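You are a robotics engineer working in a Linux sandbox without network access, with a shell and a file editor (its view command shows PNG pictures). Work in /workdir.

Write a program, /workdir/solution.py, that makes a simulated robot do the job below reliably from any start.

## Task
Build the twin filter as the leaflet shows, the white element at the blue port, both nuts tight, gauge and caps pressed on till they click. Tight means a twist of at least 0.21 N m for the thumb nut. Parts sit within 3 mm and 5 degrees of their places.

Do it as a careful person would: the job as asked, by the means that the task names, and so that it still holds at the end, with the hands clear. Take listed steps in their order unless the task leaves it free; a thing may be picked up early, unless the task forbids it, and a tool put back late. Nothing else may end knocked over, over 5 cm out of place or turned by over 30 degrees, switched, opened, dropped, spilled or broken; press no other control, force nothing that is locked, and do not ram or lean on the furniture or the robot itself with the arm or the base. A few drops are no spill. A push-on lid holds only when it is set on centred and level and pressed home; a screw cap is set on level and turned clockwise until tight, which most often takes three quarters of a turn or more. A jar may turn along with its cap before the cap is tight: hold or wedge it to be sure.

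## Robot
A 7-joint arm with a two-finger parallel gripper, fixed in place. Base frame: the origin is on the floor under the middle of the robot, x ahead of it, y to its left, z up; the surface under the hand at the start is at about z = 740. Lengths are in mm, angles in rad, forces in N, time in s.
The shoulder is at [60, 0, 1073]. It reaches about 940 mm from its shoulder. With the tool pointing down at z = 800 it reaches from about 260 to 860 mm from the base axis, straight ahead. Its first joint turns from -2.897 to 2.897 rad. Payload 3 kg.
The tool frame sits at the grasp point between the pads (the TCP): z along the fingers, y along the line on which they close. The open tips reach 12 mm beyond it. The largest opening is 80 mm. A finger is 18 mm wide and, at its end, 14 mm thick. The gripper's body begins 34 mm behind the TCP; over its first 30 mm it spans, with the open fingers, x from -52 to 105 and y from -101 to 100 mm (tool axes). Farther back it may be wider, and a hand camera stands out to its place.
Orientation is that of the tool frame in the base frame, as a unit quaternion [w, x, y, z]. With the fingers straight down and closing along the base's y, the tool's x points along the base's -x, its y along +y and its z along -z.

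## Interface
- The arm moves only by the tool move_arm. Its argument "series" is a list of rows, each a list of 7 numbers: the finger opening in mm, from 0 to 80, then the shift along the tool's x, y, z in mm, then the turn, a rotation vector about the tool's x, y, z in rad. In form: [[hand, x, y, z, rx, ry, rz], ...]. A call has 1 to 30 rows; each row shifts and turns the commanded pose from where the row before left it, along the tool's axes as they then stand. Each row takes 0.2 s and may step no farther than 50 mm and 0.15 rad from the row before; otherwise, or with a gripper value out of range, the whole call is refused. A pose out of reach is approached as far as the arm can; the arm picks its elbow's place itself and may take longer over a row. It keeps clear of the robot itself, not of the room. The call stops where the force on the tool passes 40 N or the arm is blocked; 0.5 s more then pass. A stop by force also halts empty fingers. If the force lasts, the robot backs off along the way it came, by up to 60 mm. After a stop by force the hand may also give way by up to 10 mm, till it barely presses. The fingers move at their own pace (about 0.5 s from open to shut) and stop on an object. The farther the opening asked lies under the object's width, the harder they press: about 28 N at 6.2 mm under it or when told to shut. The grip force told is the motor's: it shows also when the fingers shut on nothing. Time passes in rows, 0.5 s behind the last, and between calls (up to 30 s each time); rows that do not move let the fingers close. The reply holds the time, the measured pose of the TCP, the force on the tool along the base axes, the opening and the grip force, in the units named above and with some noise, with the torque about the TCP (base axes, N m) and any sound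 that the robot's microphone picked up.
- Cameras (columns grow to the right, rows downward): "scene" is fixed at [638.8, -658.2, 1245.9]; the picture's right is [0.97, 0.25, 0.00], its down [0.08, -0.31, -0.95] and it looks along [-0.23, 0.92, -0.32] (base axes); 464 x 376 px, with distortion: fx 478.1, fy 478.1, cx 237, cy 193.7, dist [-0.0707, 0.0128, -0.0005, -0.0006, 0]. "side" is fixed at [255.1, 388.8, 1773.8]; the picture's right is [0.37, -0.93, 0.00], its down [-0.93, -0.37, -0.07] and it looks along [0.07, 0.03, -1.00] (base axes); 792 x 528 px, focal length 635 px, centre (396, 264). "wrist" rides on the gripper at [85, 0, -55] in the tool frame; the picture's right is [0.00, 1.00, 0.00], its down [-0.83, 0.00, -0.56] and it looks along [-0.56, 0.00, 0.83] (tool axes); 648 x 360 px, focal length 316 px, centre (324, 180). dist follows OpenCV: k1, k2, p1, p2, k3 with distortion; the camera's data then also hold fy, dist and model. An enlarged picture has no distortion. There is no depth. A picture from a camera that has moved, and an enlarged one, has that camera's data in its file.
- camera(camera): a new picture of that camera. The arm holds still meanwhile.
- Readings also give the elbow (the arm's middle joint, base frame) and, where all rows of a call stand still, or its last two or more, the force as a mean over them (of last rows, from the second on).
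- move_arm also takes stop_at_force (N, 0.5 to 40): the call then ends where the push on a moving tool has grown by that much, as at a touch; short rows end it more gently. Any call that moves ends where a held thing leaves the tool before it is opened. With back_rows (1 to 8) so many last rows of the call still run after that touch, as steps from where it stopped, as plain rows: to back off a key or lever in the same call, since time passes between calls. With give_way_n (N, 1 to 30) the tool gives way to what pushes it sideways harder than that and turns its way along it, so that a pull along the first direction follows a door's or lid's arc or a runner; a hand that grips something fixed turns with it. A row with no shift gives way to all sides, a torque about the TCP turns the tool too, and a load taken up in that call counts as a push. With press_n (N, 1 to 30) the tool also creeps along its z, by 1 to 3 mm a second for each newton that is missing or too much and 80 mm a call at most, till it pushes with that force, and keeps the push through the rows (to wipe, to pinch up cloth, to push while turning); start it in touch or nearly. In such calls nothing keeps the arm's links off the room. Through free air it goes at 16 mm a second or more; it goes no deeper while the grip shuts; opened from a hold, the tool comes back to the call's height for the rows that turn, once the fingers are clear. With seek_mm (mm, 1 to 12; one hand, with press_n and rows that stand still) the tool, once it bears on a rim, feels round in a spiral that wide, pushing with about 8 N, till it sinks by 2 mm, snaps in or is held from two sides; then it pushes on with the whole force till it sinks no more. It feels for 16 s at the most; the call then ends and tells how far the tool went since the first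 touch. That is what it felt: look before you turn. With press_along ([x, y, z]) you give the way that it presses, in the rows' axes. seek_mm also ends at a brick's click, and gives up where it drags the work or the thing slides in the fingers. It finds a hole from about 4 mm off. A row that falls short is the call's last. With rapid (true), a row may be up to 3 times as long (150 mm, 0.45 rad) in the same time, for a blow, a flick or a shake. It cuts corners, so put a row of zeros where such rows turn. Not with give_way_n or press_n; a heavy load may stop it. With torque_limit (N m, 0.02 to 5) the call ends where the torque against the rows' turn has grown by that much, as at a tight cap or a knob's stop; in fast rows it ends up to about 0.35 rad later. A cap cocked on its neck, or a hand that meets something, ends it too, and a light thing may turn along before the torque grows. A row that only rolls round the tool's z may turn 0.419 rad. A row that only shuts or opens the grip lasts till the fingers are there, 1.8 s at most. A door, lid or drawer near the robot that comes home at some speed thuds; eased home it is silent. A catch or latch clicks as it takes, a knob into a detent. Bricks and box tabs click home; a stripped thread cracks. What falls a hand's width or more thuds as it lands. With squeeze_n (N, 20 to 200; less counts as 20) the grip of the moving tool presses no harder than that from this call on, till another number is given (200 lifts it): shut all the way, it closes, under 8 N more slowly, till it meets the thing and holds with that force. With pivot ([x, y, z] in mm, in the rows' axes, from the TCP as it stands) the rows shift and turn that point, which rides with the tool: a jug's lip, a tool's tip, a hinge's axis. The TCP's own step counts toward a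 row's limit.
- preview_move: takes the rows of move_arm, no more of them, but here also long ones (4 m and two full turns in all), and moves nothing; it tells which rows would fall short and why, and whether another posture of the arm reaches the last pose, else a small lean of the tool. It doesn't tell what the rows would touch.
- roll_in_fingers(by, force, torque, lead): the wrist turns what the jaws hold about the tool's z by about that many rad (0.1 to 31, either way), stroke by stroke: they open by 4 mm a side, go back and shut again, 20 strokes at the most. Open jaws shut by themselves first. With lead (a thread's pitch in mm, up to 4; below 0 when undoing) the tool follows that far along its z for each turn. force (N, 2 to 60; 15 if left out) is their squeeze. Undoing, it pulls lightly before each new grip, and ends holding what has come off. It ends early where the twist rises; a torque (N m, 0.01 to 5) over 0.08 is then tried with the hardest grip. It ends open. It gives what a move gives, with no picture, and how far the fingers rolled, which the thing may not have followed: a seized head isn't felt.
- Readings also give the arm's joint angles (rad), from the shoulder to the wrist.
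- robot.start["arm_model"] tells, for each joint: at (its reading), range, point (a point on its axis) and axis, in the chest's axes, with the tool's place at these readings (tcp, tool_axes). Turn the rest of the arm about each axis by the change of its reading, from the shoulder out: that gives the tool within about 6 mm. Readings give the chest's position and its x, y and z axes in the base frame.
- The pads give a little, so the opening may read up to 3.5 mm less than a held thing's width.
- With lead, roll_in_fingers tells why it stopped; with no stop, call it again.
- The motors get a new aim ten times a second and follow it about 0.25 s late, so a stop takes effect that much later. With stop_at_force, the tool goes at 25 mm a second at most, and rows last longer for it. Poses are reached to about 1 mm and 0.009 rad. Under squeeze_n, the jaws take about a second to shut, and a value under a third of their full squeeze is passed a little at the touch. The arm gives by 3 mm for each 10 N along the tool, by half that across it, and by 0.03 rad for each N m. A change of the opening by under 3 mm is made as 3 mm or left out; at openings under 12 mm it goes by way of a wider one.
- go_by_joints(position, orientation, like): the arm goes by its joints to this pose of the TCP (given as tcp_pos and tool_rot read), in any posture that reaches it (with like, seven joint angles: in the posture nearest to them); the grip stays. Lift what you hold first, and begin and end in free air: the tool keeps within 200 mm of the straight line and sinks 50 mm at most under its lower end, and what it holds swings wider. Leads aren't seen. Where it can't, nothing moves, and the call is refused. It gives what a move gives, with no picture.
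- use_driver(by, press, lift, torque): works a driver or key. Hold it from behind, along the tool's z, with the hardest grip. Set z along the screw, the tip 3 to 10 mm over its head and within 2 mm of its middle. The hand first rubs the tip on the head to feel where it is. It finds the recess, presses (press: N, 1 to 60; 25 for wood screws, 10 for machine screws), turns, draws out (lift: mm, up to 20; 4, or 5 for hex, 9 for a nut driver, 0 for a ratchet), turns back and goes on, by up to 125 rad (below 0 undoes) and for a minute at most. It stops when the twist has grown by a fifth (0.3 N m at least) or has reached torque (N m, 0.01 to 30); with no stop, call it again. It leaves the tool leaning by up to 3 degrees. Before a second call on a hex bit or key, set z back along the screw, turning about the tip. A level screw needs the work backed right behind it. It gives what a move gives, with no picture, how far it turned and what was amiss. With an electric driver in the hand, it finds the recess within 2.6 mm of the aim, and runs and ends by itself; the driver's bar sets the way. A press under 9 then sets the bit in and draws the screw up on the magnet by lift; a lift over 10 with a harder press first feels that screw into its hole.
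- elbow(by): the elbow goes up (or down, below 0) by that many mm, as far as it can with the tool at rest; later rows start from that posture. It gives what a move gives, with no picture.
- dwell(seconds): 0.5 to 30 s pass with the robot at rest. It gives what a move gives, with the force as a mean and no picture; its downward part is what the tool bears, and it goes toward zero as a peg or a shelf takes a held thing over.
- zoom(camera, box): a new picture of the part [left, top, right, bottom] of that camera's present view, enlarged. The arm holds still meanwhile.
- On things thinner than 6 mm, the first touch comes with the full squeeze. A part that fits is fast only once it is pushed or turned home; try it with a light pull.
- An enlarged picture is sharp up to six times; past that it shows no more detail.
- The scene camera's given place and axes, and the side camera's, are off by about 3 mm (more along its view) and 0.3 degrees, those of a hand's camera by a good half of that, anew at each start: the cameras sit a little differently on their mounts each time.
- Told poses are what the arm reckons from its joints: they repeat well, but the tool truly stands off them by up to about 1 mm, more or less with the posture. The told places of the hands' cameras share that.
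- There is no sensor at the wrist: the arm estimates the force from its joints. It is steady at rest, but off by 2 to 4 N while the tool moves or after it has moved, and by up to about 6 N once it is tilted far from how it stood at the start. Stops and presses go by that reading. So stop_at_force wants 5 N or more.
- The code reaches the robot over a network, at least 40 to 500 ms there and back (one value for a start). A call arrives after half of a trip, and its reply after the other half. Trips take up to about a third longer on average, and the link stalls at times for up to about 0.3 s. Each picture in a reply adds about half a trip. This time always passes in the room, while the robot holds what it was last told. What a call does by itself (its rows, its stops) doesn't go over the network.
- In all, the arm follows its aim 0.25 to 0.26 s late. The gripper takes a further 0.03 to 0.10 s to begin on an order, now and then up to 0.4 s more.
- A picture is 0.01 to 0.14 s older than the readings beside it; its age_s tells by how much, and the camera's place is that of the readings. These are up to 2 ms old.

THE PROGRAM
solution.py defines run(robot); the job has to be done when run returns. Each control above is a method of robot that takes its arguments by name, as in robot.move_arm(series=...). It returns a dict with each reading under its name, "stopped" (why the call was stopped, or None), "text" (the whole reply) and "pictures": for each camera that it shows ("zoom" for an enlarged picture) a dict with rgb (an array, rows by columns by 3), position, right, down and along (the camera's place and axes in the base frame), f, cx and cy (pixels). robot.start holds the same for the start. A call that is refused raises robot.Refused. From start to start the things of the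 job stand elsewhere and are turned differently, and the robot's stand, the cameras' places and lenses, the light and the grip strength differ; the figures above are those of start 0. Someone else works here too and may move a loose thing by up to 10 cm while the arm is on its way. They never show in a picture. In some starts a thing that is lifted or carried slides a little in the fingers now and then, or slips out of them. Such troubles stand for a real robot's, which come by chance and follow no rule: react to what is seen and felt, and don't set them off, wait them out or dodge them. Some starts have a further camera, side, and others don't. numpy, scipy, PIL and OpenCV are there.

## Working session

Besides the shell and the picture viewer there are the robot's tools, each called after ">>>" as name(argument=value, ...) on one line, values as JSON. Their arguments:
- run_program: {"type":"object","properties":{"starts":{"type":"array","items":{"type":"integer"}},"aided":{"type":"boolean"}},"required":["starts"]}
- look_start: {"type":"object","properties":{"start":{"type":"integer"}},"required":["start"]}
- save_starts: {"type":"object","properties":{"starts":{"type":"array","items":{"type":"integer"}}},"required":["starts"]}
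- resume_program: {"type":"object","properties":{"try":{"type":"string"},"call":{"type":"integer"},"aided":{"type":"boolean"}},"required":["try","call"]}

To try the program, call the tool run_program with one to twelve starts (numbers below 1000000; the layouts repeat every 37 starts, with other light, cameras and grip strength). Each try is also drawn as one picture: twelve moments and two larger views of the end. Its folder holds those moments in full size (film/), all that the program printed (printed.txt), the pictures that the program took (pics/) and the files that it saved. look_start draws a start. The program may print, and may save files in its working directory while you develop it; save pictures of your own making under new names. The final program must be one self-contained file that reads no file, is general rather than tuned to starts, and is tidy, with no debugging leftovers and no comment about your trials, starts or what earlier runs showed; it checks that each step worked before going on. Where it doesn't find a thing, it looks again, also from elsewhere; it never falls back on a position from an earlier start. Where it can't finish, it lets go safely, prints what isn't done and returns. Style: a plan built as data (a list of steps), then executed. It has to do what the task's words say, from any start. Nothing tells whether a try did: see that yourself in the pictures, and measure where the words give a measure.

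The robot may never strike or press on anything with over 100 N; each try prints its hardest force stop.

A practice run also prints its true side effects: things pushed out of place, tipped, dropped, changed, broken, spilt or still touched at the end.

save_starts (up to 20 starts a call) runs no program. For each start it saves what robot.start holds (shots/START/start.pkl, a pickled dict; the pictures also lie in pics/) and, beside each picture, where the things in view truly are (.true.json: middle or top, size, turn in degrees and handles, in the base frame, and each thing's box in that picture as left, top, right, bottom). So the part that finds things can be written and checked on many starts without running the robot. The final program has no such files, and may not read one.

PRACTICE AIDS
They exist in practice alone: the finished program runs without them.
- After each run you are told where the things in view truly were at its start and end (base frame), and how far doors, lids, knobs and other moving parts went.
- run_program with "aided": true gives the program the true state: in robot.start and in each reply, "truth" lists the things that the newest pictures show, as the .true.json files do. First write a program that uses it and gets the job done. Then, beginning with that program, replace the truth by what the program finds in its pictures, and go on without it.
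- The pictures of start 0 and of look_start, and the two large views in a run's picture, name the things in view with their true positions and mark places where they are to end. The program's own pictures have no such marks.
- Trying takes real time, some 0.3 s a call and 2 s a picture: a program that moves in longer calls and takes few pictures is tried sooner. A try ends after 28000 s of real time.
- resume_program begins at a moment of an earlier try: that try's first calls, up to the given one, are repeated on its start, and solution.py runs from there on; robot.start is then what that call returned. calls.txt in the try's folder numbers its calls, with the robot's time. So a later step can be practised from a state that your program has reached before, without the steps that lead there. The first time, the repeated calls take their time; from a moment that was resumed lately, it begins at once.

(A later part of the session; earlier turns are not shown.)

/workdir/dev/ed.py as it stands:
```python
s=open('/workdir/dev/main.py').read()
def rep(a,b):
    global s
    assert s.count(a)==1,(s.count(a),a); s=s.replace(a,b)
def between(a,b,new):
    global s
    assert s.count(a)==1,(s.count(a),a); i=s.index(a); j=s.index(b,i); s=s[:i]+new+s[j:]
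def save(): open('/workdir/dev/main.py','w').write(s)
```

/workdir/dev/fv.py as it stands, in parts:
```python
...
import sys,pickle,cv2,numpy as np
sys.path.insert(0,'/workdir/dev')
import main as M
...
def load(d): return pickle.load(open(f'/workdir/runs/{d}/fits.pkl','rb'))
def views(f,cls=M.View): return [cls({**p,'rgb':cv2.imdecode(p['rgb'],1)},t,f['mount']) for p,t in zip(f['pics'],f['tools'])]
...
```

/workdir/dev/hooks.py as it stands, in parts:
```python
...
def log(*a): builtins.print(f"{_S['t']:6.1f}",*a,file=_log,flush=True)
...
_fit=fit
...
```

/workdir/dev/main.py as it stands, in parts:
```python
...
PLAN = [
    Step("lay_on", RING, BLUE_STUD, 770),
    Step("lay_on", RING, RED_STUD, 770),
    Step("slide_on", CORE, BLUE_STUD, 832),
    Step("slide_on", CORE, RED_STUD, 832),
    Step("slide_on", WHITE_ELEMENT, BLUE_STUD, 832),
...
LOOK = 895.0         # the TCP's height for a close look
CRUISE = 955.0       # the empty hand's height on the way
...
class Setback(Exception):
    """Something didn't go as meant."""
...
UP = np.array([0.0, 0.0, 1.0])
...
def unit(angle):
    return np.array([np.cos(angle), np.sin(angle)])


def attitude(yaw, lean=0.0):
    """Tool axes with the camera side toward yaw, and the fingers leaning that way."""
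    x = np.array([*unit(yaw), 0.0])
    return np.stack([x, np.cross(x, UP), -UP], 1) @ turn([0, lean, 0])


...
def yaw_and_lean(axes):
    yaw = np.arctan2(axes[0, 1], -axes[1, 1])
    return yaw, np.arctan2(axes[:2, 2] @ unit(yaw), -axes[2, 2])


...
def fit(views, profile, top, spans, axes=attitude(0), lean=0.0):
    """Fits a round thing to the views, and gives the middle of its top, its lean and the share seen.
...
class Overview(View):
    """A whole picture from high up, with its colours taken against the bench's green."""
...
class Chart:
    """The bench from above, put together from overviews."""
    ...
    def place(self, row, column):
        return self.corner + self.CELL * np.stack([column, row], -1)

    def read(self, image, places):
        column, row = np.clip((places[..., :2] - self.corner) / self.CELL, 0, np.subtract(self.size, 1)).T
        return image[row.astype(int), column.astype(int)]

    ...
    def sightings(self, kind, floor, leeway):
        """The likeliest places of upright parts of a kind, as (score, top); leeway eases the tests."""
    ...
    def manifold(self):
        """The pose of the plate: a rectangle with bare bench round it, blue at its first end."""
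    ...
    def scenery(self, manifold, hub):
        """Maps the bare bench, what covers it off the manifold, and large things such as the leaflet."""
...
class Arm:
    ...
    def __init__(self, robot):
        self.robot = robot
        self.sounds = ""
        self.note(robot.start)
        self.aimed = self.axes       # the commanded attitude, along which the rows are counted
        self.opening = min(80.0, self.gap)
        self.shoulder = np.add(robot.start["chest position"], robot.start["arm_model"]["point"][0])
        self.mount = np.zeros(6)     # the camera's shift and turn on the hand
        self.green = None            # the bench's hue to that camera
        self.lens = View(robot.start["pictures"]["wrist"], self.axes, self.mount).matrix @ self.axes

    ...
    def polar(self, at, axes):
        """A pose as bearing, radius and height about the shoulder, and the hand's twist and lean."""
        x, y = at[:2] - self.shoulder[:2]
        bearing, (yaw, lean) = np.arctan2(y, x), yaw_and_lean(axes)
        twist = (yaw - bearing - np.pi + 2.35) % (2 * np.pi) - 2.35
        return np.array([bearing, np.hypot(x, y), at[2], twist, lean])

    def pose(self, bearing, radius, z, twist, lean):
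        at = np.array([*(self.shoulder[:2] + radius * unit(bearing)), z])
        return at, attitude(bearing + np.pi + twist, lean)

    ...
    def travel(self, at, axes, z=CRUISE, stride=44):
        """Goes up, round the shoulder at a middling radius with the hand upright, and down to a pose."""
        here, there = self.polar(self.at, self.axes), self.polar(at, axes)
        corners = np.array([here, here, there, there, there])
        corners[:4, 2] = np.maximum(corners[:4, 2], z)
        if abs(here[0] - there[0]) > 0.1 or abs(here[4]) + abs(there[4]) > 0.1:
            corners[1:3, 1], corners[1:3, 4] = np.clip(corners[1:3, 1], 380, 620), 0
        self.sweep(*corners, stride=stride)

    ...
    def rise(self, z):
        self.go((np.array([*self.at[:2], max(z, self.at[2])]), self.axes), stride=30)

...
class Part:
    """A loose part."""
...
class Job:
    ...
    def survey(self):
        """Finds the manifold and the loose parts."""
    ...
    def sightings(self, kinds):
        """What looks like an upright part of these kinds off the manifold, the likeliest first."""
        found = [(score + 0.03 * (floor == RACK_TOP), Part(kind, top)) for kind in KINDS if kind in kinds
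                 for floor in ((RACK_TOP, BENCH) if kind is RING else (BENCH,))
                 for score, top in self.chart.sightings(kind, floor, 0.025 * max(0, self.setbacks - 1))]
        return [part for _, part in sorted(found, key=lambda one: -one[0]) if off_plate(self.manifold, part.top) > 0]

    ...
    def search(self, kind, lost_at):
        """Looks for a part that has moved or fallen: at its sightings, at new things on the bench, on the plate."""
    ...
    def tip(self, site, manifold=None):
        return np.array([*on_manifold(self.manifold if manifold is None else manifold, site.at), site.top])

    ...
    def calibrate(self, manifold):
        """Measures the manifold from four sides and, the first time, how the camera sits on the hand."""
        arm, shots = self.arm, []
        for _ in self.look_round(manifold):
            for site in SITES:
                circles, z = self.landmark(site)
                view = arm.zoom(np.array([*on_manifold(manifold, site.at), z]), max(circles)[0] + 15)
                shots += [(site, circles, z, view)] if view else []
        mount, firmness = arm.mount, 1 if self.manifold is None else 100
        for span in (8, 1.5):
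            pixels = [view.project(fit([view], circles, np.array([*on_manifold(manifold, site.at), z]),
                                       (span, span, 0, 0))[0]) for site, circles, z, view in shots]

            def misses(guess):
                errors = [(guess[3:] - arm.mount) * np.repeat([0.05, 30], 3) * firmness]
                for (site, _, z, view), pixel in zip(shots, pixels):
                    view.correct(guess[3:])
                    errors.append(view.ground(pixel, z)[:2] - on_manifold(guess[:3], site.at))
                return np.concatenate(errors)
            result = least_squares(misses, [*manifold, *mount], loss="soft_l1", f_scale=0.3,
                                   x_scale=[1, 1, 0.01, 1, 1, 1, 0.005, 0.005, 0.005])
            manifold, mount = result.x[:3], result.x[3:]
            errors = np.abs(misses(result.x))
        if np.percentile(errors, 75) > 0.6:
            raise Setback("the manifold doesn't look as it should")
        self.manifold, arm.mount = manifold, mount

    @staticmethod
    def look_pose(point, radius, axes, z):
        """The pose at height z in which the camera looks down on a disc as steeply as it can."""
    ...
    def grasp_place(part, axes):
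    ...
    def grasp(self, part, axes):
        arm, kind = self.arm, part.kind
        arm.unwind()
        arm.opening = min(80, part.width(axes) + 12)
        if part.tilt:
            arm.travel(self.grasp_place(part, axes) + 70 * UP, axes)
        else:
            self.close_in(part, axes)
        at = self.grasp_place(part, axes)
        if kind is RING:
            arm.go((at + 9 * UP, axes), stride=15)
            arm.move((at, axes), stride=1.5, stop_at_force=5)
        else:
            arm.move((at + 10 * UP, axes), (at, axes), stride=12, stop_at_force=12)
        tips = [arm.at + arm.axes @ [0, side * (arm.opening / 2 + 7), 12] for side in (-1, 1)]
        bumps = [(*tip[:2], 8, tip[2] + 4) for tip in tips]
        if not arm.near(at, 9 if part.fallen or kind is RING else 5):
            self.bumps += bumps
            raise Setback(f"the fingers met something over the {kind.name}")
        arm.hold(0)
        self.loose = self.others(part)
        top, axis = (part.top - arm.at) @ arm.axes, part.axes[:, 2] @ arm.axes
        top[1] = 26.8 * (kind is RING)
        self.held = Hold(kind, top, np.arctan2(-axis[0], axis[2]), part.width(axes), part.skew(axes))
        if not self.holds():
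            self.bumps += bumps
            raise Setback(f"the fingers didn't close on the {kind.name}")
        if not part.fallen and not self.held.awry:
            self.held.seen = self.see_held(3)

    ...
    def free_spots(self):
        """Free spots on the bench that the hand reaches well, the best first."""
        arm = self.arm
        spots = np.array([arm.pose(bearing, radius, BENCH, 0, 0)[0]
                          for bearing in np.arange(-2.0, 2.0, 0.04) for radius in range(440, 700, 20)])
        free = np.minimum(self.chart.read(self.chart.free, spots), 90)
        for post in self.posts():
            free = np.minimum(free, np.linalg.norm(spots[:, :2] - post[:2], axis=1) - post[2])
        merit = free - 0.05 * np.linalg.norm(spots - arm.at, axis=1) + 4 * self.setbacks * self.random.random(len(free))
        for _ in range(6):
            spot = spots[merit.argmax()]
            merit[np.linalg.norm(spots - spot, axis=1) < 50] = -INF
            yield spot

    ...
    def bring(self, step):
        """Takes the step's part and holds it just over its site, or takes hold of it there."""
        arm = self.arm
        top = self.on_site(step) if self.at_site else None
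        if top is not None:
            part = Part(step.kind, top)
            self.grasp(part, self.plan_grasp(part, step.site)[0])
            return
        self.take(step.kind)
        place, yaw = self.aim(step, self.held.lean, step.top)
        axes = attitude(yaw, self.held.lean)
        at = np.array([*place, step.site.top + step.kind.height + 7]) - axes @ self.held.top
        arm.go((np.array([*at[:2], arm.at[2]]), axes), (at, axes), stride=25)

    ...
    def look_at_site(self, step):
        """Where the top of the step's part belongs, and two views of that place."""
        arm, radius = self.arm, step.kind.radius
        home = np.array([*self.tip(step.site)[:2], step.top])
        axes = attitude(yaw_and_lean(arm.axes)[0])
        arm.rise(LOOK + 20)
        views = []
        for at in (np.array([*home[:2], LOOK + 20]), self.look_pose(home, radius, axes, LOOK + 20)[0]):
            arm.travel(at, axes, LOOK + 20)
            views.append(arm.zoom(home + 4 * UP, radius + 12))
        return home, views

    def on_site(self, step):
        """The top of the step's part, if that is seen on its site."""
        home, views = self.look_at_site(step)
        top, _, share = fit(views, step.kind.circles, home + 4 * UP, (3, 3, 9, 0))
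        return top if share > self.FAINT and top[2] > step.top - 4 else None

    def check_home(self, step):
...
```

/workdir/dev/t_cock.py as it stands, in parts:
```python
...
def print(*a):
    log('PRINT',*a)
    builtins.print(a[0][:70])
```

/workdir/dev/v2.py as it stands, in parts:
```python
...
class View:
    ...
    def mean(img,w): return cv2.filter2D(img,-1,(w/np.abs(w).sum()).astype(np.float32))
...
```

```bash
cd /workdir/dev; cat > /tmp/e.py <<'EOF'
import sys; sys.path.insert(0,'/workdir/dev')
from ed import *
rep('''        """Where the top of the step's part belongs, and two views of that place."""''',
    '''        """Where the top of the step's part belongs, and two views of it; after a setback, from a new side."""''')
rep('''        axes = attitude(yaw_and_lean(arm.axes)[0])
        arm.rise(LOOK + 20)
''','''        swing = np.copysign(0.8, np.mean(arm.TWISTS) - arm.polar(arm.at, arm.axes)[3]) if self.setbacks else 0
        axes = attitude(yaw_and_lean(arm.axes)[0] + swing)
        arm.rise(LOOK + 20)
''')
save()
EOF
python /tmp/e.py; awk 'length>120' main.py; cat > t15.py <<'EOF'
from fv import *
import glob,collections
cv2.setNumThreads(1)
NEXT={27:(M.CORE,832),4.6:(M.WHITE_ELEMENT,832),10.6:(M.TUBE,840),25:(M.LID,849),4.4:(M.NUT,866)}
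out=collections.defaultdict(list)
for d in sorted(glob.glob('/workdir/runs/027_*/fits.pkl')+glob.glob('/workdir/runs/031_*/fits.pkl')):
    for f in load(d.split('/')[-2]):
        r=f.get('circles',[[0]])[0][0]
        if f['who']=='on_site' and r in NEXT:
            k,z=NEXT[r]; t,_,s=M.fit(views(f),k.circles,np.array([*f['centre'][:2],z+4]),(3,3,9,0)); out[k.name].append((round(float(s),2),round(float(t[2]-z),1)))
        if f['who']=='find' and r in(5.3,3.3):
            k,z=(M.BLUE_CAP,793) if r==5.3 else (M.GAUGE,804); t,_,s=M.fit(views(f),k.circles,np.array([*f['centre'][:2],z+4]),(3,3,9,0)); out[k.name+' (1 view)'].append((round(float(s),2),round(float(t[2]-z),1)))
for k,v in out.items(): print(k,len(v),sorted(v)[::-1][:6],'| high enough:',sorted(x for x in v if x[1]>-4)[::-1][:3])
EOF
python t15.py
```

```text
support core 30 [(0.06, 13.6), (0.06, 13.4), (0.06, 12.8), (0.06, 12.2), (0.05, 13.6), (0.05, 12.4)] | high enough: [(0.06, 13.6), (0.06, 13.4), (0.06, 12.8)]
white element 30 [(0.15, -5.4), (0.15, -5.4), (0.14, -0.6), (0.14, -4.6), (0.14, -4.6), (0.14, -5.4)] | high enough: [(0.14, -0.6), (0.12, 2.2), (0.12, 0.2)]
tube 30 [(0.1, -3.0), (0.09, 13.0), (0.09, -1.8), (0.09, -2.2), (0.09, -5.8), (0.08, 9.0)] | high enough: [(0.1, -3.0), (0.09, 13.0), (0.09, -1.8)]
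lid 30 [(0.24, -5.8), (0.23, -5.8), (0.23, -5.8), (0.23, -5.8), (0.22, -5.8), (0.22, -5.8)] | high enough: [(0.18, -3.0)]
thumb nut 30 [(0.14, 0.4), (0.14, -0.2), (0.13, -1.0), (0.12, 1.8), (0.12, -0.6), (0.12, -1.6)] | high enough: [(0.14, 0.4), (0.14, -0.2), (0.13, -1.0)]
gauge (1 view) 15 [(0.09, 7.2), (0.09, -2.6), (0.09, -5.6), (0.08, 2.2), (0.08, -2.2), (0.08, -2.2)] | high enough: [(0.09, 7.2), (0.09, -2.6), (0.08, 2.2)]
blue cap (1 view) 30 [(0.54, 2.2), (0.53, 2.0), (0.49, 0.6), (0.42, -3.2), (0.42, -4.0), (0.41, -2.2)] | high enough: [(0.54, 2.2), (0.53, 2.0), (0.49, 0.6)]
```

```bash
cd /workdir/dev; cat > t_bare.py <<'EOF'
def _run(robot):
    job=Job(robot); job.survey(); arm=job.arm
    for step in PLAN[-3:]:
        res=[]
        for twist in (-1.4,-0.3,0.8,1.9,3.0):
            b,r=arm.polar(job.tip(step.site),arm.axes)[:2]; arm.travel(*arm.pose(b,r,CRUISE,twist,0.))
            home,views=job.look_at_site(step); top,_,share=_fit(views,step.kind.circles,home+4*UP,(3,3,9,0))
            res.append((round(float(share),2),round(float(top[2]-step.top),1)))
        builtins.print(step.kind.name,res)
EOF
cat main.py hooks.py t_bare.py > ../solution.py
```

```text
(no output)
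```

>>> run_program(starts=[23,40], aided=true)

```text
start 23: the program ran to its end; ended at 156 s after 129 calls; force stops 0; side effects: none; picture: runs/032_start23/film.png
truly, at the start (base frame, mm): filter manifold middle [302.0, 428.0, 802.0], turned -42.0 degrees; seal ring middle [393.0, 508.0, 755.0], turned -41.0 degrees; support core middle [81.0, 721.0, 767.0], turned 151.0 degrees; white filter element middle [422.0, 253.0, 767.0], turned -42.0 degrees; polished tube middle [117.0, 803.0, 775.0], turned -158.0 degrees; tube lid middle [166.0, 716.0, 748.0], turned -137.0 degrees; seal ring middle [452.0, 456.0, 755.0], turned -41.0 degrees; support core middle [658.0, 349.0, 767.0], turned -5.0 degrees; black filter element middle [101.0, 560.0, 767.0], turned -36.0 degrees; polished tube middle [515.0, 174.0, 775.0], turned -2.0 degrees; tube lid middle [202.0, 355.0, 748.0], turned -167.0 degrees; thumb nut middle [233.0, 628.0, 749.0], turned -121.0 degrees; blue port cap middle [366.0, 602.0, 751.0], turned 166.0 degrees; thumb nut middle [517.0, 356.0, 749.0], turned -2.0 degrees; red port cap middle [587.0, 264.0, 751.0], turned 25.0 degrees; pressure gauge middle [683.0, 257.0, 756.0], turned -8.0 degrees
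truly, at the end (base frame, mm): filter manifold middle [302.0, 428.0, 802.0], turned -42.0 degrees; seal ring middle [393.0, 508.0, 755.0], turned -41.0 degrees; support core middle [81.0, 721.0, 767.0], turned 151.0 degrees; white filter element middle [422.0, 253.0, 767.0], turned -42.0 degrees; polished tube middle [117.0, 803.0, 775.0], turned -158.0 degrees; tube lid middle [166.0, 716.0, 748.0], turned -137.0 degrees; seal ring middle [452.0, 456.0, 755.0], turned -41.0 degrees; support core middle [658.0, 349.0, 767.0], turned -5.0 degrees; black filter element middle [101.0, 560.0, 767.0], turned -36.0 degrees; polished tube middle [515.0, 174.0, 775.0], turned -2.0 degrees; tube lid middle [202.0, 355.0, 748.0], turned -167.0 degrees; thumb nut middle [233.0, 628.0, 749.0], turned -121.0 degrees; blue port cap middle [366.0, 602.0, 751.0], turned 166.0 degrees; thumb nut middle [517.0, 356.0, 749.0], turned -2.0 degrees; red port cap middle [587.0, 264.0, 751.0], turned 25.0 degrees; pressure gauge middle [683.0, 257.0, 756.0], turned -8.0 degrees
gauge [(0.06, -4.8), (0.04, -1.4), (0.06, -5.6), (0.05, -5.8), (0.04, 11.6)]
blue cap [(0.24, -5.8), (0.31, -4.8), (0.3, -5.6), (0.22, -5.4), (0.24, -5.6)]
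red cap [(0.26, -4.2), (0.25, -4.6), (0.2, -5.4), (0.26, -4.8), (0.29, -4.8)]

start 40: the program ran to its end; ended at 166 s after 129 calls; force stops 0; side effects: none; picture: runs/032_start40/film.png
truly, at the start (base frame, mm): filter manifold middle [274.0, 387.0, 802.0], turned -45.0 degrees; seal ring middle [303.0, 579.0, 755.0], turned -22.0 degrees; support core middle [53.0, 523.0, 767.0], turned 140.0 degrees; white filter element middle [433.0, 119.0, 767.0], turned -119.0 degrees; polished tube middle [196.0, 691.0, 775.0], turned 133.0 degrees; tube lid middle [82.0, 691.0, 748.0], turned 130.0 degrees; seal ring middle [376.0, 550.0, 755.0], turned -22.0 degrees; support core middle [383.0, 407.0, 767.0], turned -22.0 degrees; black filter element middle [91.0, 425.0, 767.0], turned -25.0 degrees; polished tube middle [265.0, 222.0, 775.0], turned 28.0 degrees; tube lid middle [486.0, 351.0, 748.0], turned 133.0 degrees; thumb nut middle [266.0, 718.0, 749.0], turned 19.0 degrees; blue port cap middle [300.0, 472.0, 751.0], turned -63.0 degrees; thumb nut middle [534.0, 259.0, 749.0], turned 115.0 degrees; red port cap middle [409.0, 442.0, 751.0], turned -159.0 degrees; pressure gauge middle [594.0, 204.0, 756.0], turned 59.0 degrees
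truly, at the end (base frame, mm): filter manifold middle [274.0, 387.0, 802.0], turned -45.0 degrees; seal ring middle [303.0, 579.0, 755.0], turned -22.0 degrees; support core middle [53.0, 523.0, 767.0], turned 140.0 degrees; white filter element middle [433.0, 119.0, 767.0], turned -119.0 degrees; polished tube middle [196.0, 691.0, 775.0], turned 133.0 degrees; tube lid middle [82.0, 691.0, 748.0], turned 130.0 degrees; seal ring middle [376.0, 550.0, 755.0], turned -22.0 degrees; support core middle [383.0, 407.0, 767.0], turned -22.0 degrees; black filter element middle [91.0, 425.0, 767.0], turned -25.0 degrees; polished tube middle [265.0, 222.0, 775.0], turned 28.0 degrees; tube lid middle [486.0, 351.0, 748.0], turned 133.0 degrees; thumb nut middle [266.0, 718.0, 749.0], turned 19.0 degrees; blue port cap middle [300.0, 472.0, 751.0], turned -63.0 degrees; thumb nut middle [534.0, 259.0, 749.0], turned 115.0 degrees; red port cap middle [409.0, 442.0, 751.0], turned -159.0 degrees; pressure gauge middle [594.0, 204.0, 756.0], turned 59.0 degrees
gauge [(0.05, 2.4), (0.04, -3.0), (0.07, -4.4), (0.04, -5.0), (0.03, -5.8)]
blue cap [(0.24, -5.8), (0.24, -5.4), (0.24, -5.2), (0.23, -5.6), (0.28, -5.2)]
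red cap [(0.28, -5.8), (0.3, -4.6), (0.24, -5.8), (0.21, -5.8), (0.2, -4.2)]
```

```bash
cd /workdir/dev; cat > /tmp/e.py <<'EOF'
import sys; sys.path.insert(0,'/workdir/dev')
from ed import *
rep('''        return top if share > self.FAINT and top[2] > step.top - 4 else None
''','''        least = self.PLAIN if step.action == "press_on" else self.FAINT       # a bare port looks a little like a cap
        return top if share > least and top[2] > step.top - 4 else None
''')
save()
EOF
python /tmp/e.py; awk 'length>120' main.py; cat > t_doubt.py <<'EOF'
_ch=Job.check_home; _doubted=set()
def _doubt(s,step):
    if step not in _doubted: _doubted.add(step); raise Setback('T')
    return _ch(s,step)
Job.check_home=_doubt
def print(*a):
    log('PRINT',*a)
    if a[0]!='Setback: T.': builtins.print(a[0][:70])
EOF
cat main.py hooks.py t_doubt.py > ../solution.py
```

```text
(no output)
```

>>> run_program(starts=[63,66], aided=true)

```text
start 63: the program ran to its end; ended at 1695 s after 756 calls; force stops 0; side effects: none; picture: runs/033_start63/film.png
truly, at the start (base frame, mm): filter manifold middle [326.0, 358.0, 802.0], turned -48.0 degrees; seal ring middle [373.0, 487.0, 755.0], turned -30.0 degrees; support core middle [139.0, 485.0, 767.0], turned 39.0 degrees; white filter element middle [466.0, 216.0, 767.0], turned -43.0 degrees; polished tube middle [106.0, 730.0, 775.0], turned 142.0 degrees; tube lid middle [50.0, 499.0, 748.0], turned 159.0 degrees; seal ring middle [440.0, 448.0, 755.0], turned -30.0 degrees; support core middle [535.0, 377.0, 767.0], turned -77.0 degrees; black filter element middle [233.0, 550.0, 767.0], turned -16.0 degrees; polished tube middle [717.0, 84.0, 775.0], turned 48.0 degrees; tube lid middle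 [450.0, 110.0, 748.0], turned -32.0 degrees; thumb nut middle [269.0, 601.0, 749.0], turned 118.0 degrees; blue port cap middle [511.0, 479.0, 751.0], turned 36.0 degrees; thumb nut middle [727.0, 267.0, 749.0], turned 85.0 degrees; red port cap middle [570.0, 339.0, 751.0], turned 167.0 degrees; pressure gauge middle [539.0, 169.0, 756.0], turned -98.0 degrees
truly, at the end (base frame, mm): filter manifold middle [326.0, 358.0, 802.0], turned -49.0 degrees; seal ring middle [299.0, 407.0, 768.0], turned -110.0 degrees; support core middle [372.0, 325.0, 805.0], turned 8.0 degrees; white filter element middle [299.0, 408.0, 805.0], turned -11.0 degrees; polished tube middle [371.0, 325.0, 805.0], turned 102.0 degrees; tube lid middle [299.0, 406.0, 841.0], turned 166.0 degrees; seal ring middle [371.0, 324.0, 768.0], turned -25.0 degrees; support core middle [299.0, 407.0, 805.0], turned -57.0 degrees; black filter element middle [372.0, 325.0, 805.0], turned -33.0 degrees; polished tube middle [299.0, 407.0, 805.0], turned 99.0 degrees; tube lid middle [372.0, 324.0, 841.0], turned -3.0 degrees; thumb nut middle [299.0, 407.0, 857.0], turned 37.0 degrees; blue port cap middle [257.0, 454.0, 782.0], turned 120.0 degrees; thumb nut middle [371.0, 324.0, 857.0], turned 29.0 degrees; red port cap middle [413.0, 277.0, 782.0], turned 49.0 degrees; pressure gauge middle [303.0, 338.0, 788.0], turned 57.0 degrees
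Setback: the support core isn't where it was.
Setback: the black element has moved.
Setback: the arm didn't get through (stopped in row 13: the held thing

start 66: the program ran to its end; ended at 1853 s after 820 calls; force stops 0; side effects: tf lid0 on the floor; picture: runs/033_start66/film.png
truly, at the start (base frame, mm): filter manifold middle [668.0, 80.0, 802.0], turned -90.0 degrees; seal ring middle [867.0, 115.0, 755.0], turned -107.0 degrees; support core middle [672.0, 310.0, 767.0], turned -48.0 degrees; white filter element middle [638.0, -121.0, 767.0], turned -126.0 degrees; polished tube middle [563.0, 308.0, 775.0], turned -11.0 degrees; tube lid middle [824.0, 410.0, 748.0], turned 63.0 degrees; seal ring middle [844.0, 41.0, 755.0], turned -107.0 degrees; support core middle [558.0, 102.0, 767.0], turned -138.0 degrees; black filter element middle [749.0, 274.0, 767.0], turned -165.0 degrees; polished tube middle [601.0, -256.0, 775.0], turned -78.0 degrees; tube lid middle [747.0, -302.0, 748.0], turned 75.0 degrees; thumb nut middle [749.0, 343.0, 749.0], turned 119.0 degrees; blue port cap middle [756.0, 31.0, 751.0], turned -171.0 degrees; thumb nut middle [734.0, -136.0, 749.0], turned -89.0 degrees; red port cap middle [897.0, -121.0, 751.0], turned -155.0 degrees; pressure gauge middle [680.0, -199.0, 756.0], turned -103.0 degrees
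truly, at the end (base frame, mm): filter manifold middle [668.0, 80.0, 802.0], turned -90.0 degrees; seal ring middle [680.0, 25.0, 768.0], turned -174.0 degrees; support core middle [681.0, 25.0, 805.0], turned -28.0 degrees; white filter element middle [680.0, 134.0, 805.0], turned -103.0 degrees; polished tube middle [680.0, 135.0, 805.0], turned -31.0 degrees; tube lid middle [440.0, 424.0, 8.0], turned 14.0 degrees; seal ring middle [680.0, 134.0, 768.0], turned 16.0 degrees; support core middle [680.0, 134.0, 805.0], turned -141.0 degrees; black filter element middle [681.0, 25.0, 805.0], turned -169.0 degrees; polished tube middle [680.0, 25.0, 805.0], turned -49.0 degrees; tube lid middle [679.0, 135.0, 841.0], turned 111.0 degrees; thumb nut middle [749.0, 343.0, 749.0], turned 119.0 degrees; blue port cap middle [756.0, 31.0, 751.0], turned -171.0 degrees; thumb nut middle [734.0, -136.0, 749.0], turned -89.0 degrees; red port cap middle [897.0, -121.0, 751.0], turned -155.0 degrees; pressure gauge middle [680.0, -199.0, 756.0], turned -103.0 degrees
Setback: the support core isn't where it was.
Setback: the support core isn't where it was.
Setback: the support core isn't where it was.
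Setback: the support core isn't where it was.
Setback: the support core isn't where it was.
Setback: the support core isn't where it was.
Setback: the support core isn't where it was.
Setback: the support core isn't where it was.
Setback: the arm didn't get through (stopped in row 21: the held thing
Setback: no lid was found.
Setback: no lid was found.
Setback: no lid was found.
Setback: no lid was found.
Setback: no lid was found.
Setback: no lid was found.
Not done: the lid on the stud at the red port.
Not done: the thumb nut on the stud at the blue port.
Not done: the thumb nut on the stud at the red port.
Not done: the gauge on the gauge port.
Not done: the blue cap on the blue port.
Not done: the red cap on the red port.
```

```bash
cd /workdir/runs; awk '/STEP.*lid stud at the red/{f=1} f' 033_start66/log.txt | cut -c1-210 | head -16; grep -B3 "core isn't where" 033_start66/log.txt | grep "fit find" | cut -c1-100 | head -4
```

```text
 628.4 STEP #520 lid stud at the red port [-0.045, 0.478, 0.342, 1.855, -0.215, 0.843, -1.243]
 628.4   att r/twist/lean [865.1    1.41   0.  ] room -66.8
 628.4   att r/twist/lean [863.56   3.14   0.35] room -6.7
 628.4   att r/twist/lean [862.85   2.86   0.55] room 12.8
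 635.4    fit find (4.4, 0.3) d [0.8 0.4 0. ] tilt 0.000 share 0.59
 637.5    fit find (4.4, 0.3) d [0.4 0.  0. ] tilt 0.000 share 0.59
 639.2    #525 move {'stop_at_force': 12} [819.8 408.7 758.5] F [-0.9, 0.5, -0.1] gap 68.5  
 640.4    #526 move  [819.8 408.8 758.7] F [-1.1, 0.6, -0.8] gap 54.8  
 640.4    fit see_held (4.4, 0.3) d [0.  0.4 1.2] tilt -0.118 share 0.40
 640.4   grasped [1.23 0.   3.91] lean 0.55 top z 756.0 truth d [ 1.18 -0.44] z [740.0, 756.0] tilt 0
 640.4   att r/twist/lean [680.     2.06   0.55] room 12.0
 646.0    #528 move  [543.5 390.6 909.8] F [-2.9, -0.2, 1.2] gap 0.0 stopped in row 21: the held thing left the tool; t {'heard': 'thud'}
 646.0 PRINT Setback: the arm didn't get through (stopped in row 21: the held thing left the tool; the commanded pose is now the measured one).
 647.2    #529 move  [543.7 390.3 909.9] F [-2.2, -0.6, 0.9] gap 8.1  {'heard': 'thud, thud'}
 696.8   EXAMINE lid [667. 188.] {0.0: 0.11, 3.1: 0.07, 0.2: 0.14, 0.5: 0.13, 0.8: 0.09, 1.6: 0.14, 2.4: 0.1, 2.6: 0.09, 2.9: 0.07} -> None truth d [ 11.83 -52.57] z [833.0, 849.0] tilt 0 cpu 72
 738.0   EXAMINE lid [667. 116.] {0.0: 0.05, 3.1: 0.05, 0.2: 0.06, 0.5: 0.08, 0.8: 0.08, 1.6: 0.14, 2.4: 0.06, 2.6: 0.07, 2.9: 0.06} -> None truth d [11.79 19.43] z [833.0, 849.0] tilt 0 cpu 70
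 205.1    fit find (4.6, 1.4) d [0.4 0.  0. ] tilt 0.000 share 0.35
 218.7    fit find (4.6, 1.4) d [-0.4 -0.2  0. ] tilt 0.000 share 0.36
 232.1    fit find (4.6, 1.4) d [0. 0. 0.] tilt 0.000 share 0.33
 245.6    fit find (4.6, 1.4) d [-0.4  0.   0. ] tilt 0.000 share 0.32
```

View /workdir/runs/033_start66/film.png

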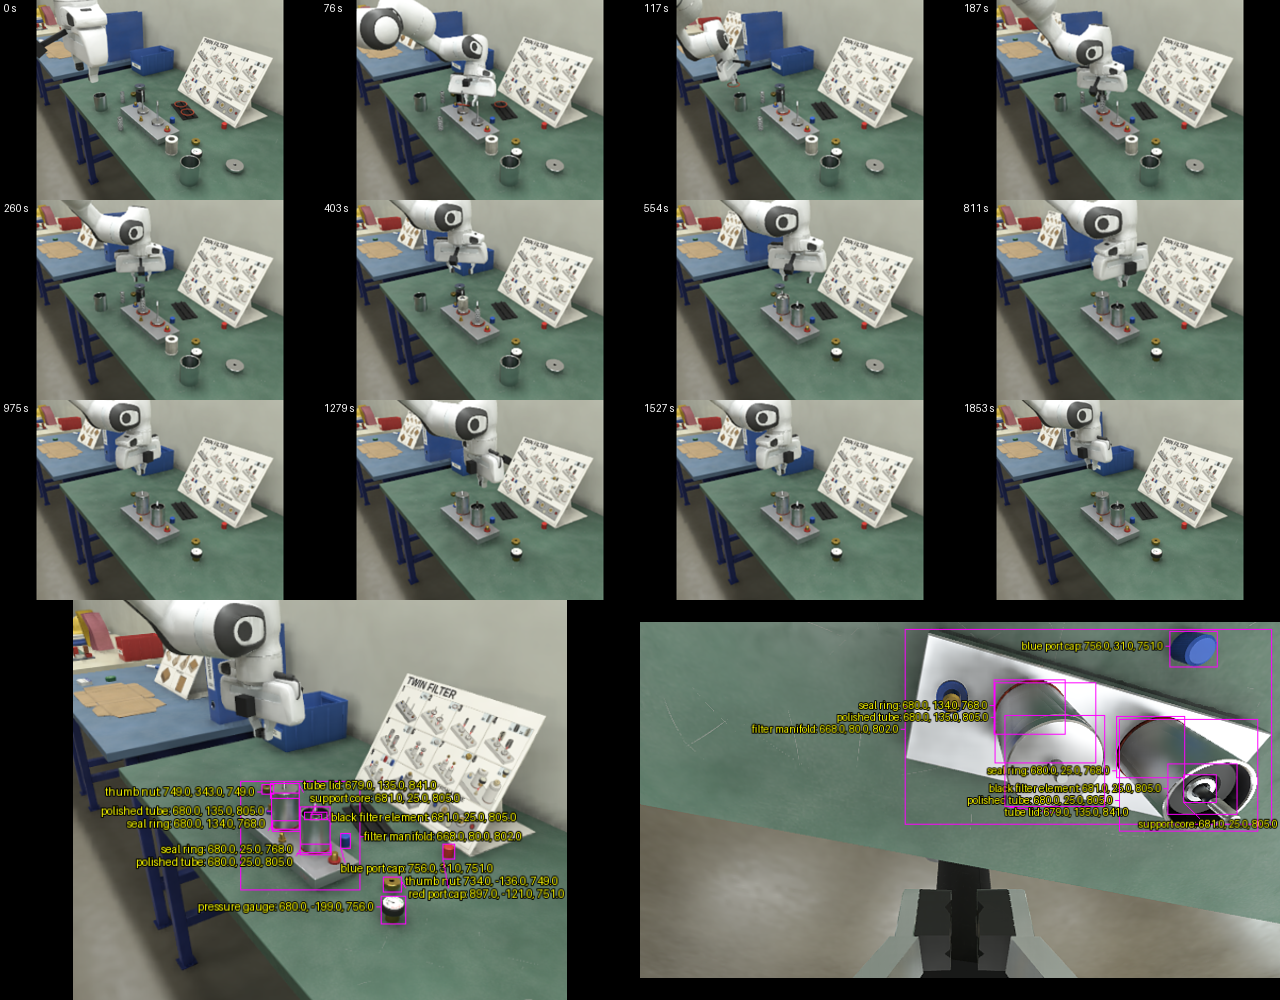

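```bash
cd /workdir/dev; cat > /tmp/e.py <<'EOF'
import sys; sys.path.insert(0,'/workdir/dev')
from ed import *
rep('''        self.mount = np.zeros(6)     # the camera's shift and turn on the hand
''','''        self.lane = (380, 620)       # the radii between which the hand travels
        self.mount = np.zeros(6)     # the camera's shift and turn on the hand
''')
rep('''np.clip(corners[1:3, 1], 380, 620), 0''','''np.clip(corners[1:3, 1], *self.lane), 0''')
rep('''        self.manifold, arm.mount = manifold, mount
''','''        self.manifold, arm.mount = manifold, mount
        distance = np.linalg.norm(manifold[:2] - arm.shoulder[:2])
        arm.lane = (max(380, distance - 40), np.clip(distance + 140, 620, 750))       # well in from the bench's edge
''')
rep('''for radius in range(440, 700, 20)])''','''for radius in range(440, 760, 20)])''')
rep('''        if part.tilt:
            arm.travel(self.grasp_place(part, axes) + 70 * UP, axes)''','''        if part.tilt or self.at_site:
            arm.travel(self.grasp_place(part, axes) + 70 * UP, axes)''')
rep('''        if top is not None:
            part = Part(step.kind, top)''','''        self.at_site = top is not None
        if self.at_site:
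            part = Part(step.kind, top)''')
save()
EOF
python /tmp/e.py; awk 'length>120' main.py; cat > t16.py <<'EOF'
# how far inside the bench's edge do the carry paths run?
from fv import *
import glob
cv2.setNumThreads(1)
sh=np.array([60.,0])
def path(a,b,lane):
    P=[np.array([np.arctan2(*(p-sh)[::-1]),np.linalg.norm(p-sh)]) for p in(a,b)]
    C=[P[0],[P[0][0],np.clip(P[0][1],*lane)],[P[1][0],np.clip(P[1][1],*lane)],P[1]]
    Q=np.vstack([np.linspace(p,q,max(2,int(np.hypot((q[0]-p[0])*p[1],q[1]-p[1])/8))) for p,q in zip(C,C[1:])])
    return sh+Q[:,1:]*M.unit(Q[:,0]).T
for d in sorted(glob.glob('/workdir/runs/02[79]_*/fits.pkl')+glob.glob('/workdir/runs/03[13]_*/fits.pkl')):
    d=d.split('/')[-2]; f=[f for f in load(d) if f['who']=='survey'][0]; V=[]; g=None
    for p,t in zip(f['pics'],f['tools']): V.append(M.Overview({**p,'rgb':cv2.imdecode(p['rgb'],1)},t,f['mount'],g)); g=V[-1].green
    C=M.Chart(V); man=C.manifold(); C.scenery(man,sh)
    hull=cv2.fillConvexPoly(np.zeros(C.free.shape,np.uint8),cv2.convexHull(np.int32(np.argwhere(C.free>6)[:,::-1])),1)
    D=cv2.distanceTransform(hull,cv2.DIST_L2,5)*1.5+6
    parts=[t[:2] for k in M.KINDS for s,t in C.sightings(k,753 if k is M.RING else 740,0)[:k.count] if s>0.62]
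    dist=np.linalg.norm(man[:2]-sh); out=[]
    for lane in((380,620),(max(380,dist-40),np.clip(dist+140,620,750))):
        Ps=[path(p,man[:2],lane) for p in parts]; dd=np.concatenate([C.read(D,P) for P in Ps]); H=max(C.read(C.heights,P).max() for P in Ps)
        out.append(f"min {dd.min():3.0f} <80: {(dd<80).mean():.2f} <120: {(dd<120).mean():.2f} h {H:.0f}")
    print(d[-2:],f"dist {dist:.0f} depth {C.read(D,man[None,:2])[0]:.0f} part min {C.read(D,np.array(parts)).min():.0f} |",' | '.join(out))
EOF
python t16.py
```

```text
39 dist 582 depth 196 part min 81 | min  81 <80: 0.00 <120: 0.06 h 740 | min  81 <80: 0.00 <120: 0.03 h 740
40 dist 445 depth 194 part min 73 | min  73 <80: 0.00 <120: 0.03 h 740 | min  73 <80: 0.00 <120: 0.03 h 740
42 dist 484 depth 201 part min 84 | min  84 <80: 0.00 <120: 0.03 h 740 | min  84 <80: 0.00 <120: 0.02 h 740
45 dist 413 depth 178 part min 58 | min  58 <80: 0.02 <120: 0.06 h 740 | min  58 <80: 0.02 <120: 0.06 h 740
48 dist 409 depth 192 part min 30 | min  30 <80: 0.01 <120: 0.04 h 740 | min  30 <80: 0.01 <120: 0.04 h 740
49 dist 538 depth 147 part min 45 | min  45 <80: 0.05 <120: 0.13 h 740 | min  45 <80: 0.02 <120: 0.07 h 740
50 dist 573 depth 180 part min 144 | min 109 <80: 0.00 <120: 0.01 h 740 | min 144 <80: 0.00 <120: 0.00 h 740
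51 dist 551 depth 169 part min 82 | min  82 <80: 0.00 <120: 0.04 h 740 | min  82 <80: 0.00 <120: 0.02 h 740
53 dist 530 depth 140 part min 103 | min 103 <80: 0.00 <120: 0.03 h 740 | min 103 <80: 0.00 <120: 0.01 h 740
54 dist 483 depth 134 part min 61 | min  61 <80: 0.01 <120: 0.06 h 740 | min  61 <80: 0.00 <120: 0.05 h 740
55 dist 491 depth 209 part min 74 | min  74 <80: 0.01 <120: 0.06 h 740 | min  74 <80: 0.00 <120: 0.04 h 740
56 dist 459 depth 166 part min 93 | min  93 <80: 0.00 <120: 0.02 h 740 | min  93 <80: 0.00 <120: 0.02 h 740
79 dist 484 depth 204 part min 84 | min  84 <80: 0.00 <120: 0.03 h 740 | min  84 <80: 0.00 <120: 0.02 h 740
81 dist 482 depth 196 part min 71 | min  71 <80: 0.01 <120: 0.06 h 740 | min  71 <80: 0.00 <120: 0.05 h 740
84 dist 458 depth 172 part min 47 | min  47 <80: 0.01 <120: 0.04 h 740 | min  47 <80: 0.01 <120: 0.03 h 740
90 dist 530 depth 140 part min 101 | min 101 <80: 0.00 <120: 0.03 h 740 | min 101 <80: 0.00 <120: 0.01 h 740
23 dist 492 depth 189 part min 69 | min  69 <80: 0.01 <120: 0.01 h 740 | min  69 <80: 0.00 <120: 0.01 h 740
26 dist 446 depth 164 part min 72 | min  72 <80: 0.01 <120: 0.05 h 740 | min  72 <80: 0.01 <120: 0.05 h 740
28 dist 437 depth 201 part min 68 | min  68 <80: 0.00 <120: 0.03 h 740 | min  68 <80: 0.00 <120: 0.03 h 740
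63 dist 445 depth 155 part min 64 | min  64 <80: 0.02 <120: 0.06 h 740 | min  64 <80: 0.02 <120: 0.06 h 740
66 dist 610 depth 194 part min 87 | min  87 <80: 0.00 <120: 0.03 h 740 | min  87 <80: 0.00 <120: 0.02 h 740
```

```bash
cd /workdir/dev; cat main.py hooks.py t_doubt.py > ../solution.py
```

```text
(no output)
```

>>> run_program(starts=[66,87], aided=true)

```text
start 66: the program ran to its end; ended at 1419 s after 688 calls; force stops 0; side effects: none; picture: runs/034_start66/film.png
truly, at the start (base frame, mm): filter manifold middle [668.0, 80.0, 802.0], turned -90.0 degrees; seal ring middle [867.0, 115.0, 755.0], turned -107.0 degrees; support core middle [672.0, 310.0, 767.0], turned -48.0 degrees; white filter element middle [638.0, -121.0, 767.0], turned -126.0 degrees; polished tube middle [563.0, 308.0, 775.0], turned -11.0 degrees; tube lid middle [824.0, 410.0, 748.0], turned 63.0 degrees; seal ring middle [844.0, 41.0, 755.0], turned -107.0 degrees; support core middle [558.0, 102.0, 767.0], turned -138.0 degrees; black filter element middle [749.0, 274.0, 767.0], turned -165.0 degrees; polished tube middle [601.0, -256.0, 775.0], turned -78.0 degrees; tube lid middle [747.0, -302.0, 748.0], turned 75.0 degrees; thumb nut middle [749.0, 343.0, 749.0], turned 119.0 degrees; blue port cap middle [756.0, 31.0, 751.0], turned -171.0 degrees; thumb nut middle [734.0, -136.0, 749.0], turned -89.0 degrees; red port cap middle [897.0, -121.0, 751.0], turned -155.0 degrees; pressure gauge middle [680.0, -199.0, 756.0], turned -103.0 degrees
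truly, at the end (base frame, mm): filter manifold middle [667.0, 81.0, 802.0], turned -92.0 degrees; seal ring middle [677.0, 25.0, 768.0], turned -174.0 degrees; support core middle [677.0, 26.0, 805.0], turned -64.0 degrees; white filter element middle [680.0, 135.0, 805.0], turned -104.0 degrees; polished tube middle [680.0, 136.0, 805.0], turned -37.0 degrees; tube lid middle [677.0, 26.0, 841.0], turned -7.0 degrees; seal ring middle [680.0, 134.0, 768.0], turned 12.0 degrees; support core middle [680.0, 135.0, 805.0], turned -140.0 degrees; black filter element middle [676.0, 27.0, 805.0], turned 175.0 degrees; polished tube middle [677.0, 26.0, 805.0], turned -56.0 degrees; tube lid middle [680.0, 135.0, 841.0], turned 105.0 degrees; thumb nut middle [677.0, 25.0, 857.0], turned 9.0 degrees; blue port cap middle [683.0, 198.0, 782.0], turned -14.0 degrees; thumb nut middle [681.0, 135.0, 857.0], turned -145.0 degrees; red port cap middle [675.0, -38.0, 782.0], turned 0.0 degrees; pressure gauge middle [637.0, 81.0, 788.0], turned -51.0 degrees
Setback: the arm didn't get through (stopped in row 4: the held thing

start 87: the program ran to its end; ended at 1460 s after 693 calls; force stops 0; side effects: none; picture: runs/034_start87/film.png
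truly, at the start (base frame, mm): filter manifold middle [376.0, 481.0, 802.0], turned 136.0 degrees; seal ring middle [515.0, 623.0, 755.0], turned -61.0 degrees; support core middle [369.0, 807.0, 767.0], turned 175.0 degrees; white filter element middle [575.0, 378.0, 767.0], turned 86.0 degrees; polished tube middle [159.0, 829.0, 775.0], turned 98.0 degrees; tube lid middle [203.0, 596.0, 748.0], turned 13.0 degrees; seal ring middle [553.0, 554.0, 755.0], turned -61.0 degrees; support core middle [543.0, 446.0, 767.0], turned -73.0 degrees; black filter element middle [281.0, 759.0, 767.0], turned -29.0 degrees; polished tube middle [518.0, 285.0, 775.0], turned -60.0 degrees; tube lid middle [708.0, 165.0, 748.0], turned -63.0 degrees; thumb nut middle [332.0, 681.0, 749.0], turned -92.0 degrees; blue port cap middle [417.0, 712.0, 751.0], turned -69.0 degrees; thumb nut middle [657.0, 487.0, 749.0], turned -51.0 degrees; red port cap middle [616.0, 445.0, 751.0], turned 131.0 degrees; pressure gauge middle [682.0, 359.0, 756.0], turned 161.0 degrees
truly, at the end (base frame, mm): filter manifold middle [375.0, 478.0, 802.0], turned 135.0 degrees; seal ring middle [327.0, 508.0, 768.0], turned -38.0 degrees; support core middle [328.0, 509.0, 805.0], turned 141.0 degrees; white filter element middle [405.0, 432.0, 805.0], turned 100.0 degrees; polished tube middle [328.0, 508.0, 805.0], turned 72.0 degrees; tube lid middle [405.0, 430.0, 841.0], turned -14.0 degrees; seal ring middle [405.0, 431.0, 768.0], turned -77.0 degrees; support core middle [405.0, 431.0, 805.0], turned -76.0 degrees; black filter element middle [327.0, 509.0, 805.0], turned -44.0 degrees; polished tube middle [404.0, 431.0, 805.0], turned -43.0 degrees; tube lid middle [327.0, 508.0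, 841.0], turned -17.0 degrees; thumb nut middle [405.0, 430.0, 857.0], turned 177.0 degrees; blue port cap middle [449.0, 386.0, 782.0], turned 111.0 degrees; thumb nut middle [327.0, 508.0, 857.0], turned -96.0 degrees; red port cap middle [283.0, 553.0, 782.0], turned -88.0 degrees; pressure gauge middle [396.0, 499.0, 788.0], turned -134.0 degrees
Setback: the tube has moved.
```

```bash
cd /workdir/runs; for d in 034_start66 034_start87 033_start63; do python - $d <<'EOF'
import sys,re,numpy as np
L=open(sys.argv[1]+'/log.txt').read().split('\n'); out=[]; st=''
for i,l in enumerate(L):
    if ' STEP ' in l: st=l.split('#')[1].split()[1][:5]
    if 'fit find' in l and '  held ' in L[i-1]:
        d=np.array(re.search(r'd \[(.*?)\]',l)[1].split(),float); out.append(f'{st}{d[:2].round(1).tolist()}')
print(sys.argv[1],' '.join(out))
EOF
done; grep "roll" 034_start66/log.txt | cut -c1-330 | head -9
```

```text
034_start66 seal[0.2, -0.2] seal[0.0, 0.2] suppo[0.0, 0.0] suppo[-0.2, 0.0] white[0.2, -0.2] black[-0.6, 0.0] tube[0.2, 0.6] tube[-1.8, 0.4] lid[-0.4, 0.2] lid[-0.2, -0.4] thumb[-0.2, 0.2] thumb[-0.6, 1.4] gauge[0.2, 1.4] blue[4.2, -1.0] red[-6.6, -0.4]
034_start87 seal[-0.2, 0.0] seal[0.0, 0.2] suppo[0.4, -0.2] suppo[0.2, 0.2] white[0.4, 0.4] black[-0.4, 0.6] tube[-1.0, -1.0] tube[-0.4, 0.8] lid[-0.8, 0.0] lid[0.8, -0.2] thumb[0.0, -0.6] thumb[0.2, -1.8] gauge[-0.6, -2.0] blue[-3.4, -3.4] red[3.0, 3.8]
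033_start63 seal[-0.2, -0.4] seal[0.0, 0.0] suppo[0.2, -0.2] suppo[-0.2, 0.2] white[0.0, 0.4] black[-0.8, 1.0] tube[1.0, 0.6] tube[0.6, 0.8] lid[1.0, -0.4] lid[-0.2, 0.8] thumb[0.0, -0.8] thumb[0.6, 0.2] gauge[-0.2, 0.0] blue[1.2, 0.6] red[-1.6, -1.4]
 694.6    #482 roll {'by': 31, 'lead': 1.25, 'torque': 0.35} [680.4 136.1 867.6] F [-2.7, -2.8, -0.1] gap 45.5  {'fingers rolled': 19.024, 'strokes': 7}
 755.5    #483 roll {'by': 31, 'lead': 1.25, 'torque': 0.35} [679.7 134.9 864.3] F [-1.2, -0.1, -1.3] gap 45.5  {'fingers rolled': 15.708, 'strokes': 6}
 784.2    #484 roll {'by': 31, 'lead': 1.25, 'torque': 0.35} [680.  135.2 863.1] F [-1.1, 0.5, 0.8] gap 45.9 it turns too hard, or the strokes slip, at about 0.32 N m {'fingers rolled': 2.461, 'strokes': 3}
 853.1    #485 roll {'by': 31, 'lead': 1.25, 'torque': 0.35} [681.  136.7 867.2] F [-2.2, -1.3, 1.7] gap 45.1  {'fingers rolled': 15.882, 'strokes': 6}
 913.7    #486 roll {'by': 31, 'lead': 1.25, 'torque': 0.35} [681.2 136.  869.9] F [1.5, -2.5, -0.8] gap 43.3 the twist at the wrist rose to the torque asked for {'fingers rolled': 10.507, 'strokes': 6}
 961.2    #504 roll {'by': 31, 'lead': 1.25, 'torque': 0.35} [681.7 136.4 863.4] F [-0.9, 0.7, 1.6] gap 43.7 the twist at the wrist rose to the torque asked for {'fingers rolled': 3.857, 'strokes': 4}
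1048.8    #525 roll {'by': 31, 'lead': 1.25, 'torque': 0.35} [679.5  25.9 868.2] F [-2.1, -2.4, -0.7] gap 42.5  {'fingers rolled': 19.024, 'strokes': 7}
1108.8    #526 roll {'by': 31, 'lead': 1.25, 'torque': 0.35} [679.4  26.5 865.3] F [0.4, -0.7, 1.4] gap 42.5  {'fingers rolled': 15.708, 'strokes': 6}
1143.4    #527 roll {'by': 31, 'lead': 1.25, 'torque': 0.35} [679.6  26.5 864.5] F [-1.1, -1.0, 2.6] gap 42.5 the twist at the wrist rose to the torque asked for {'fingers rolled': 3.194, 'strokes': 4}
```

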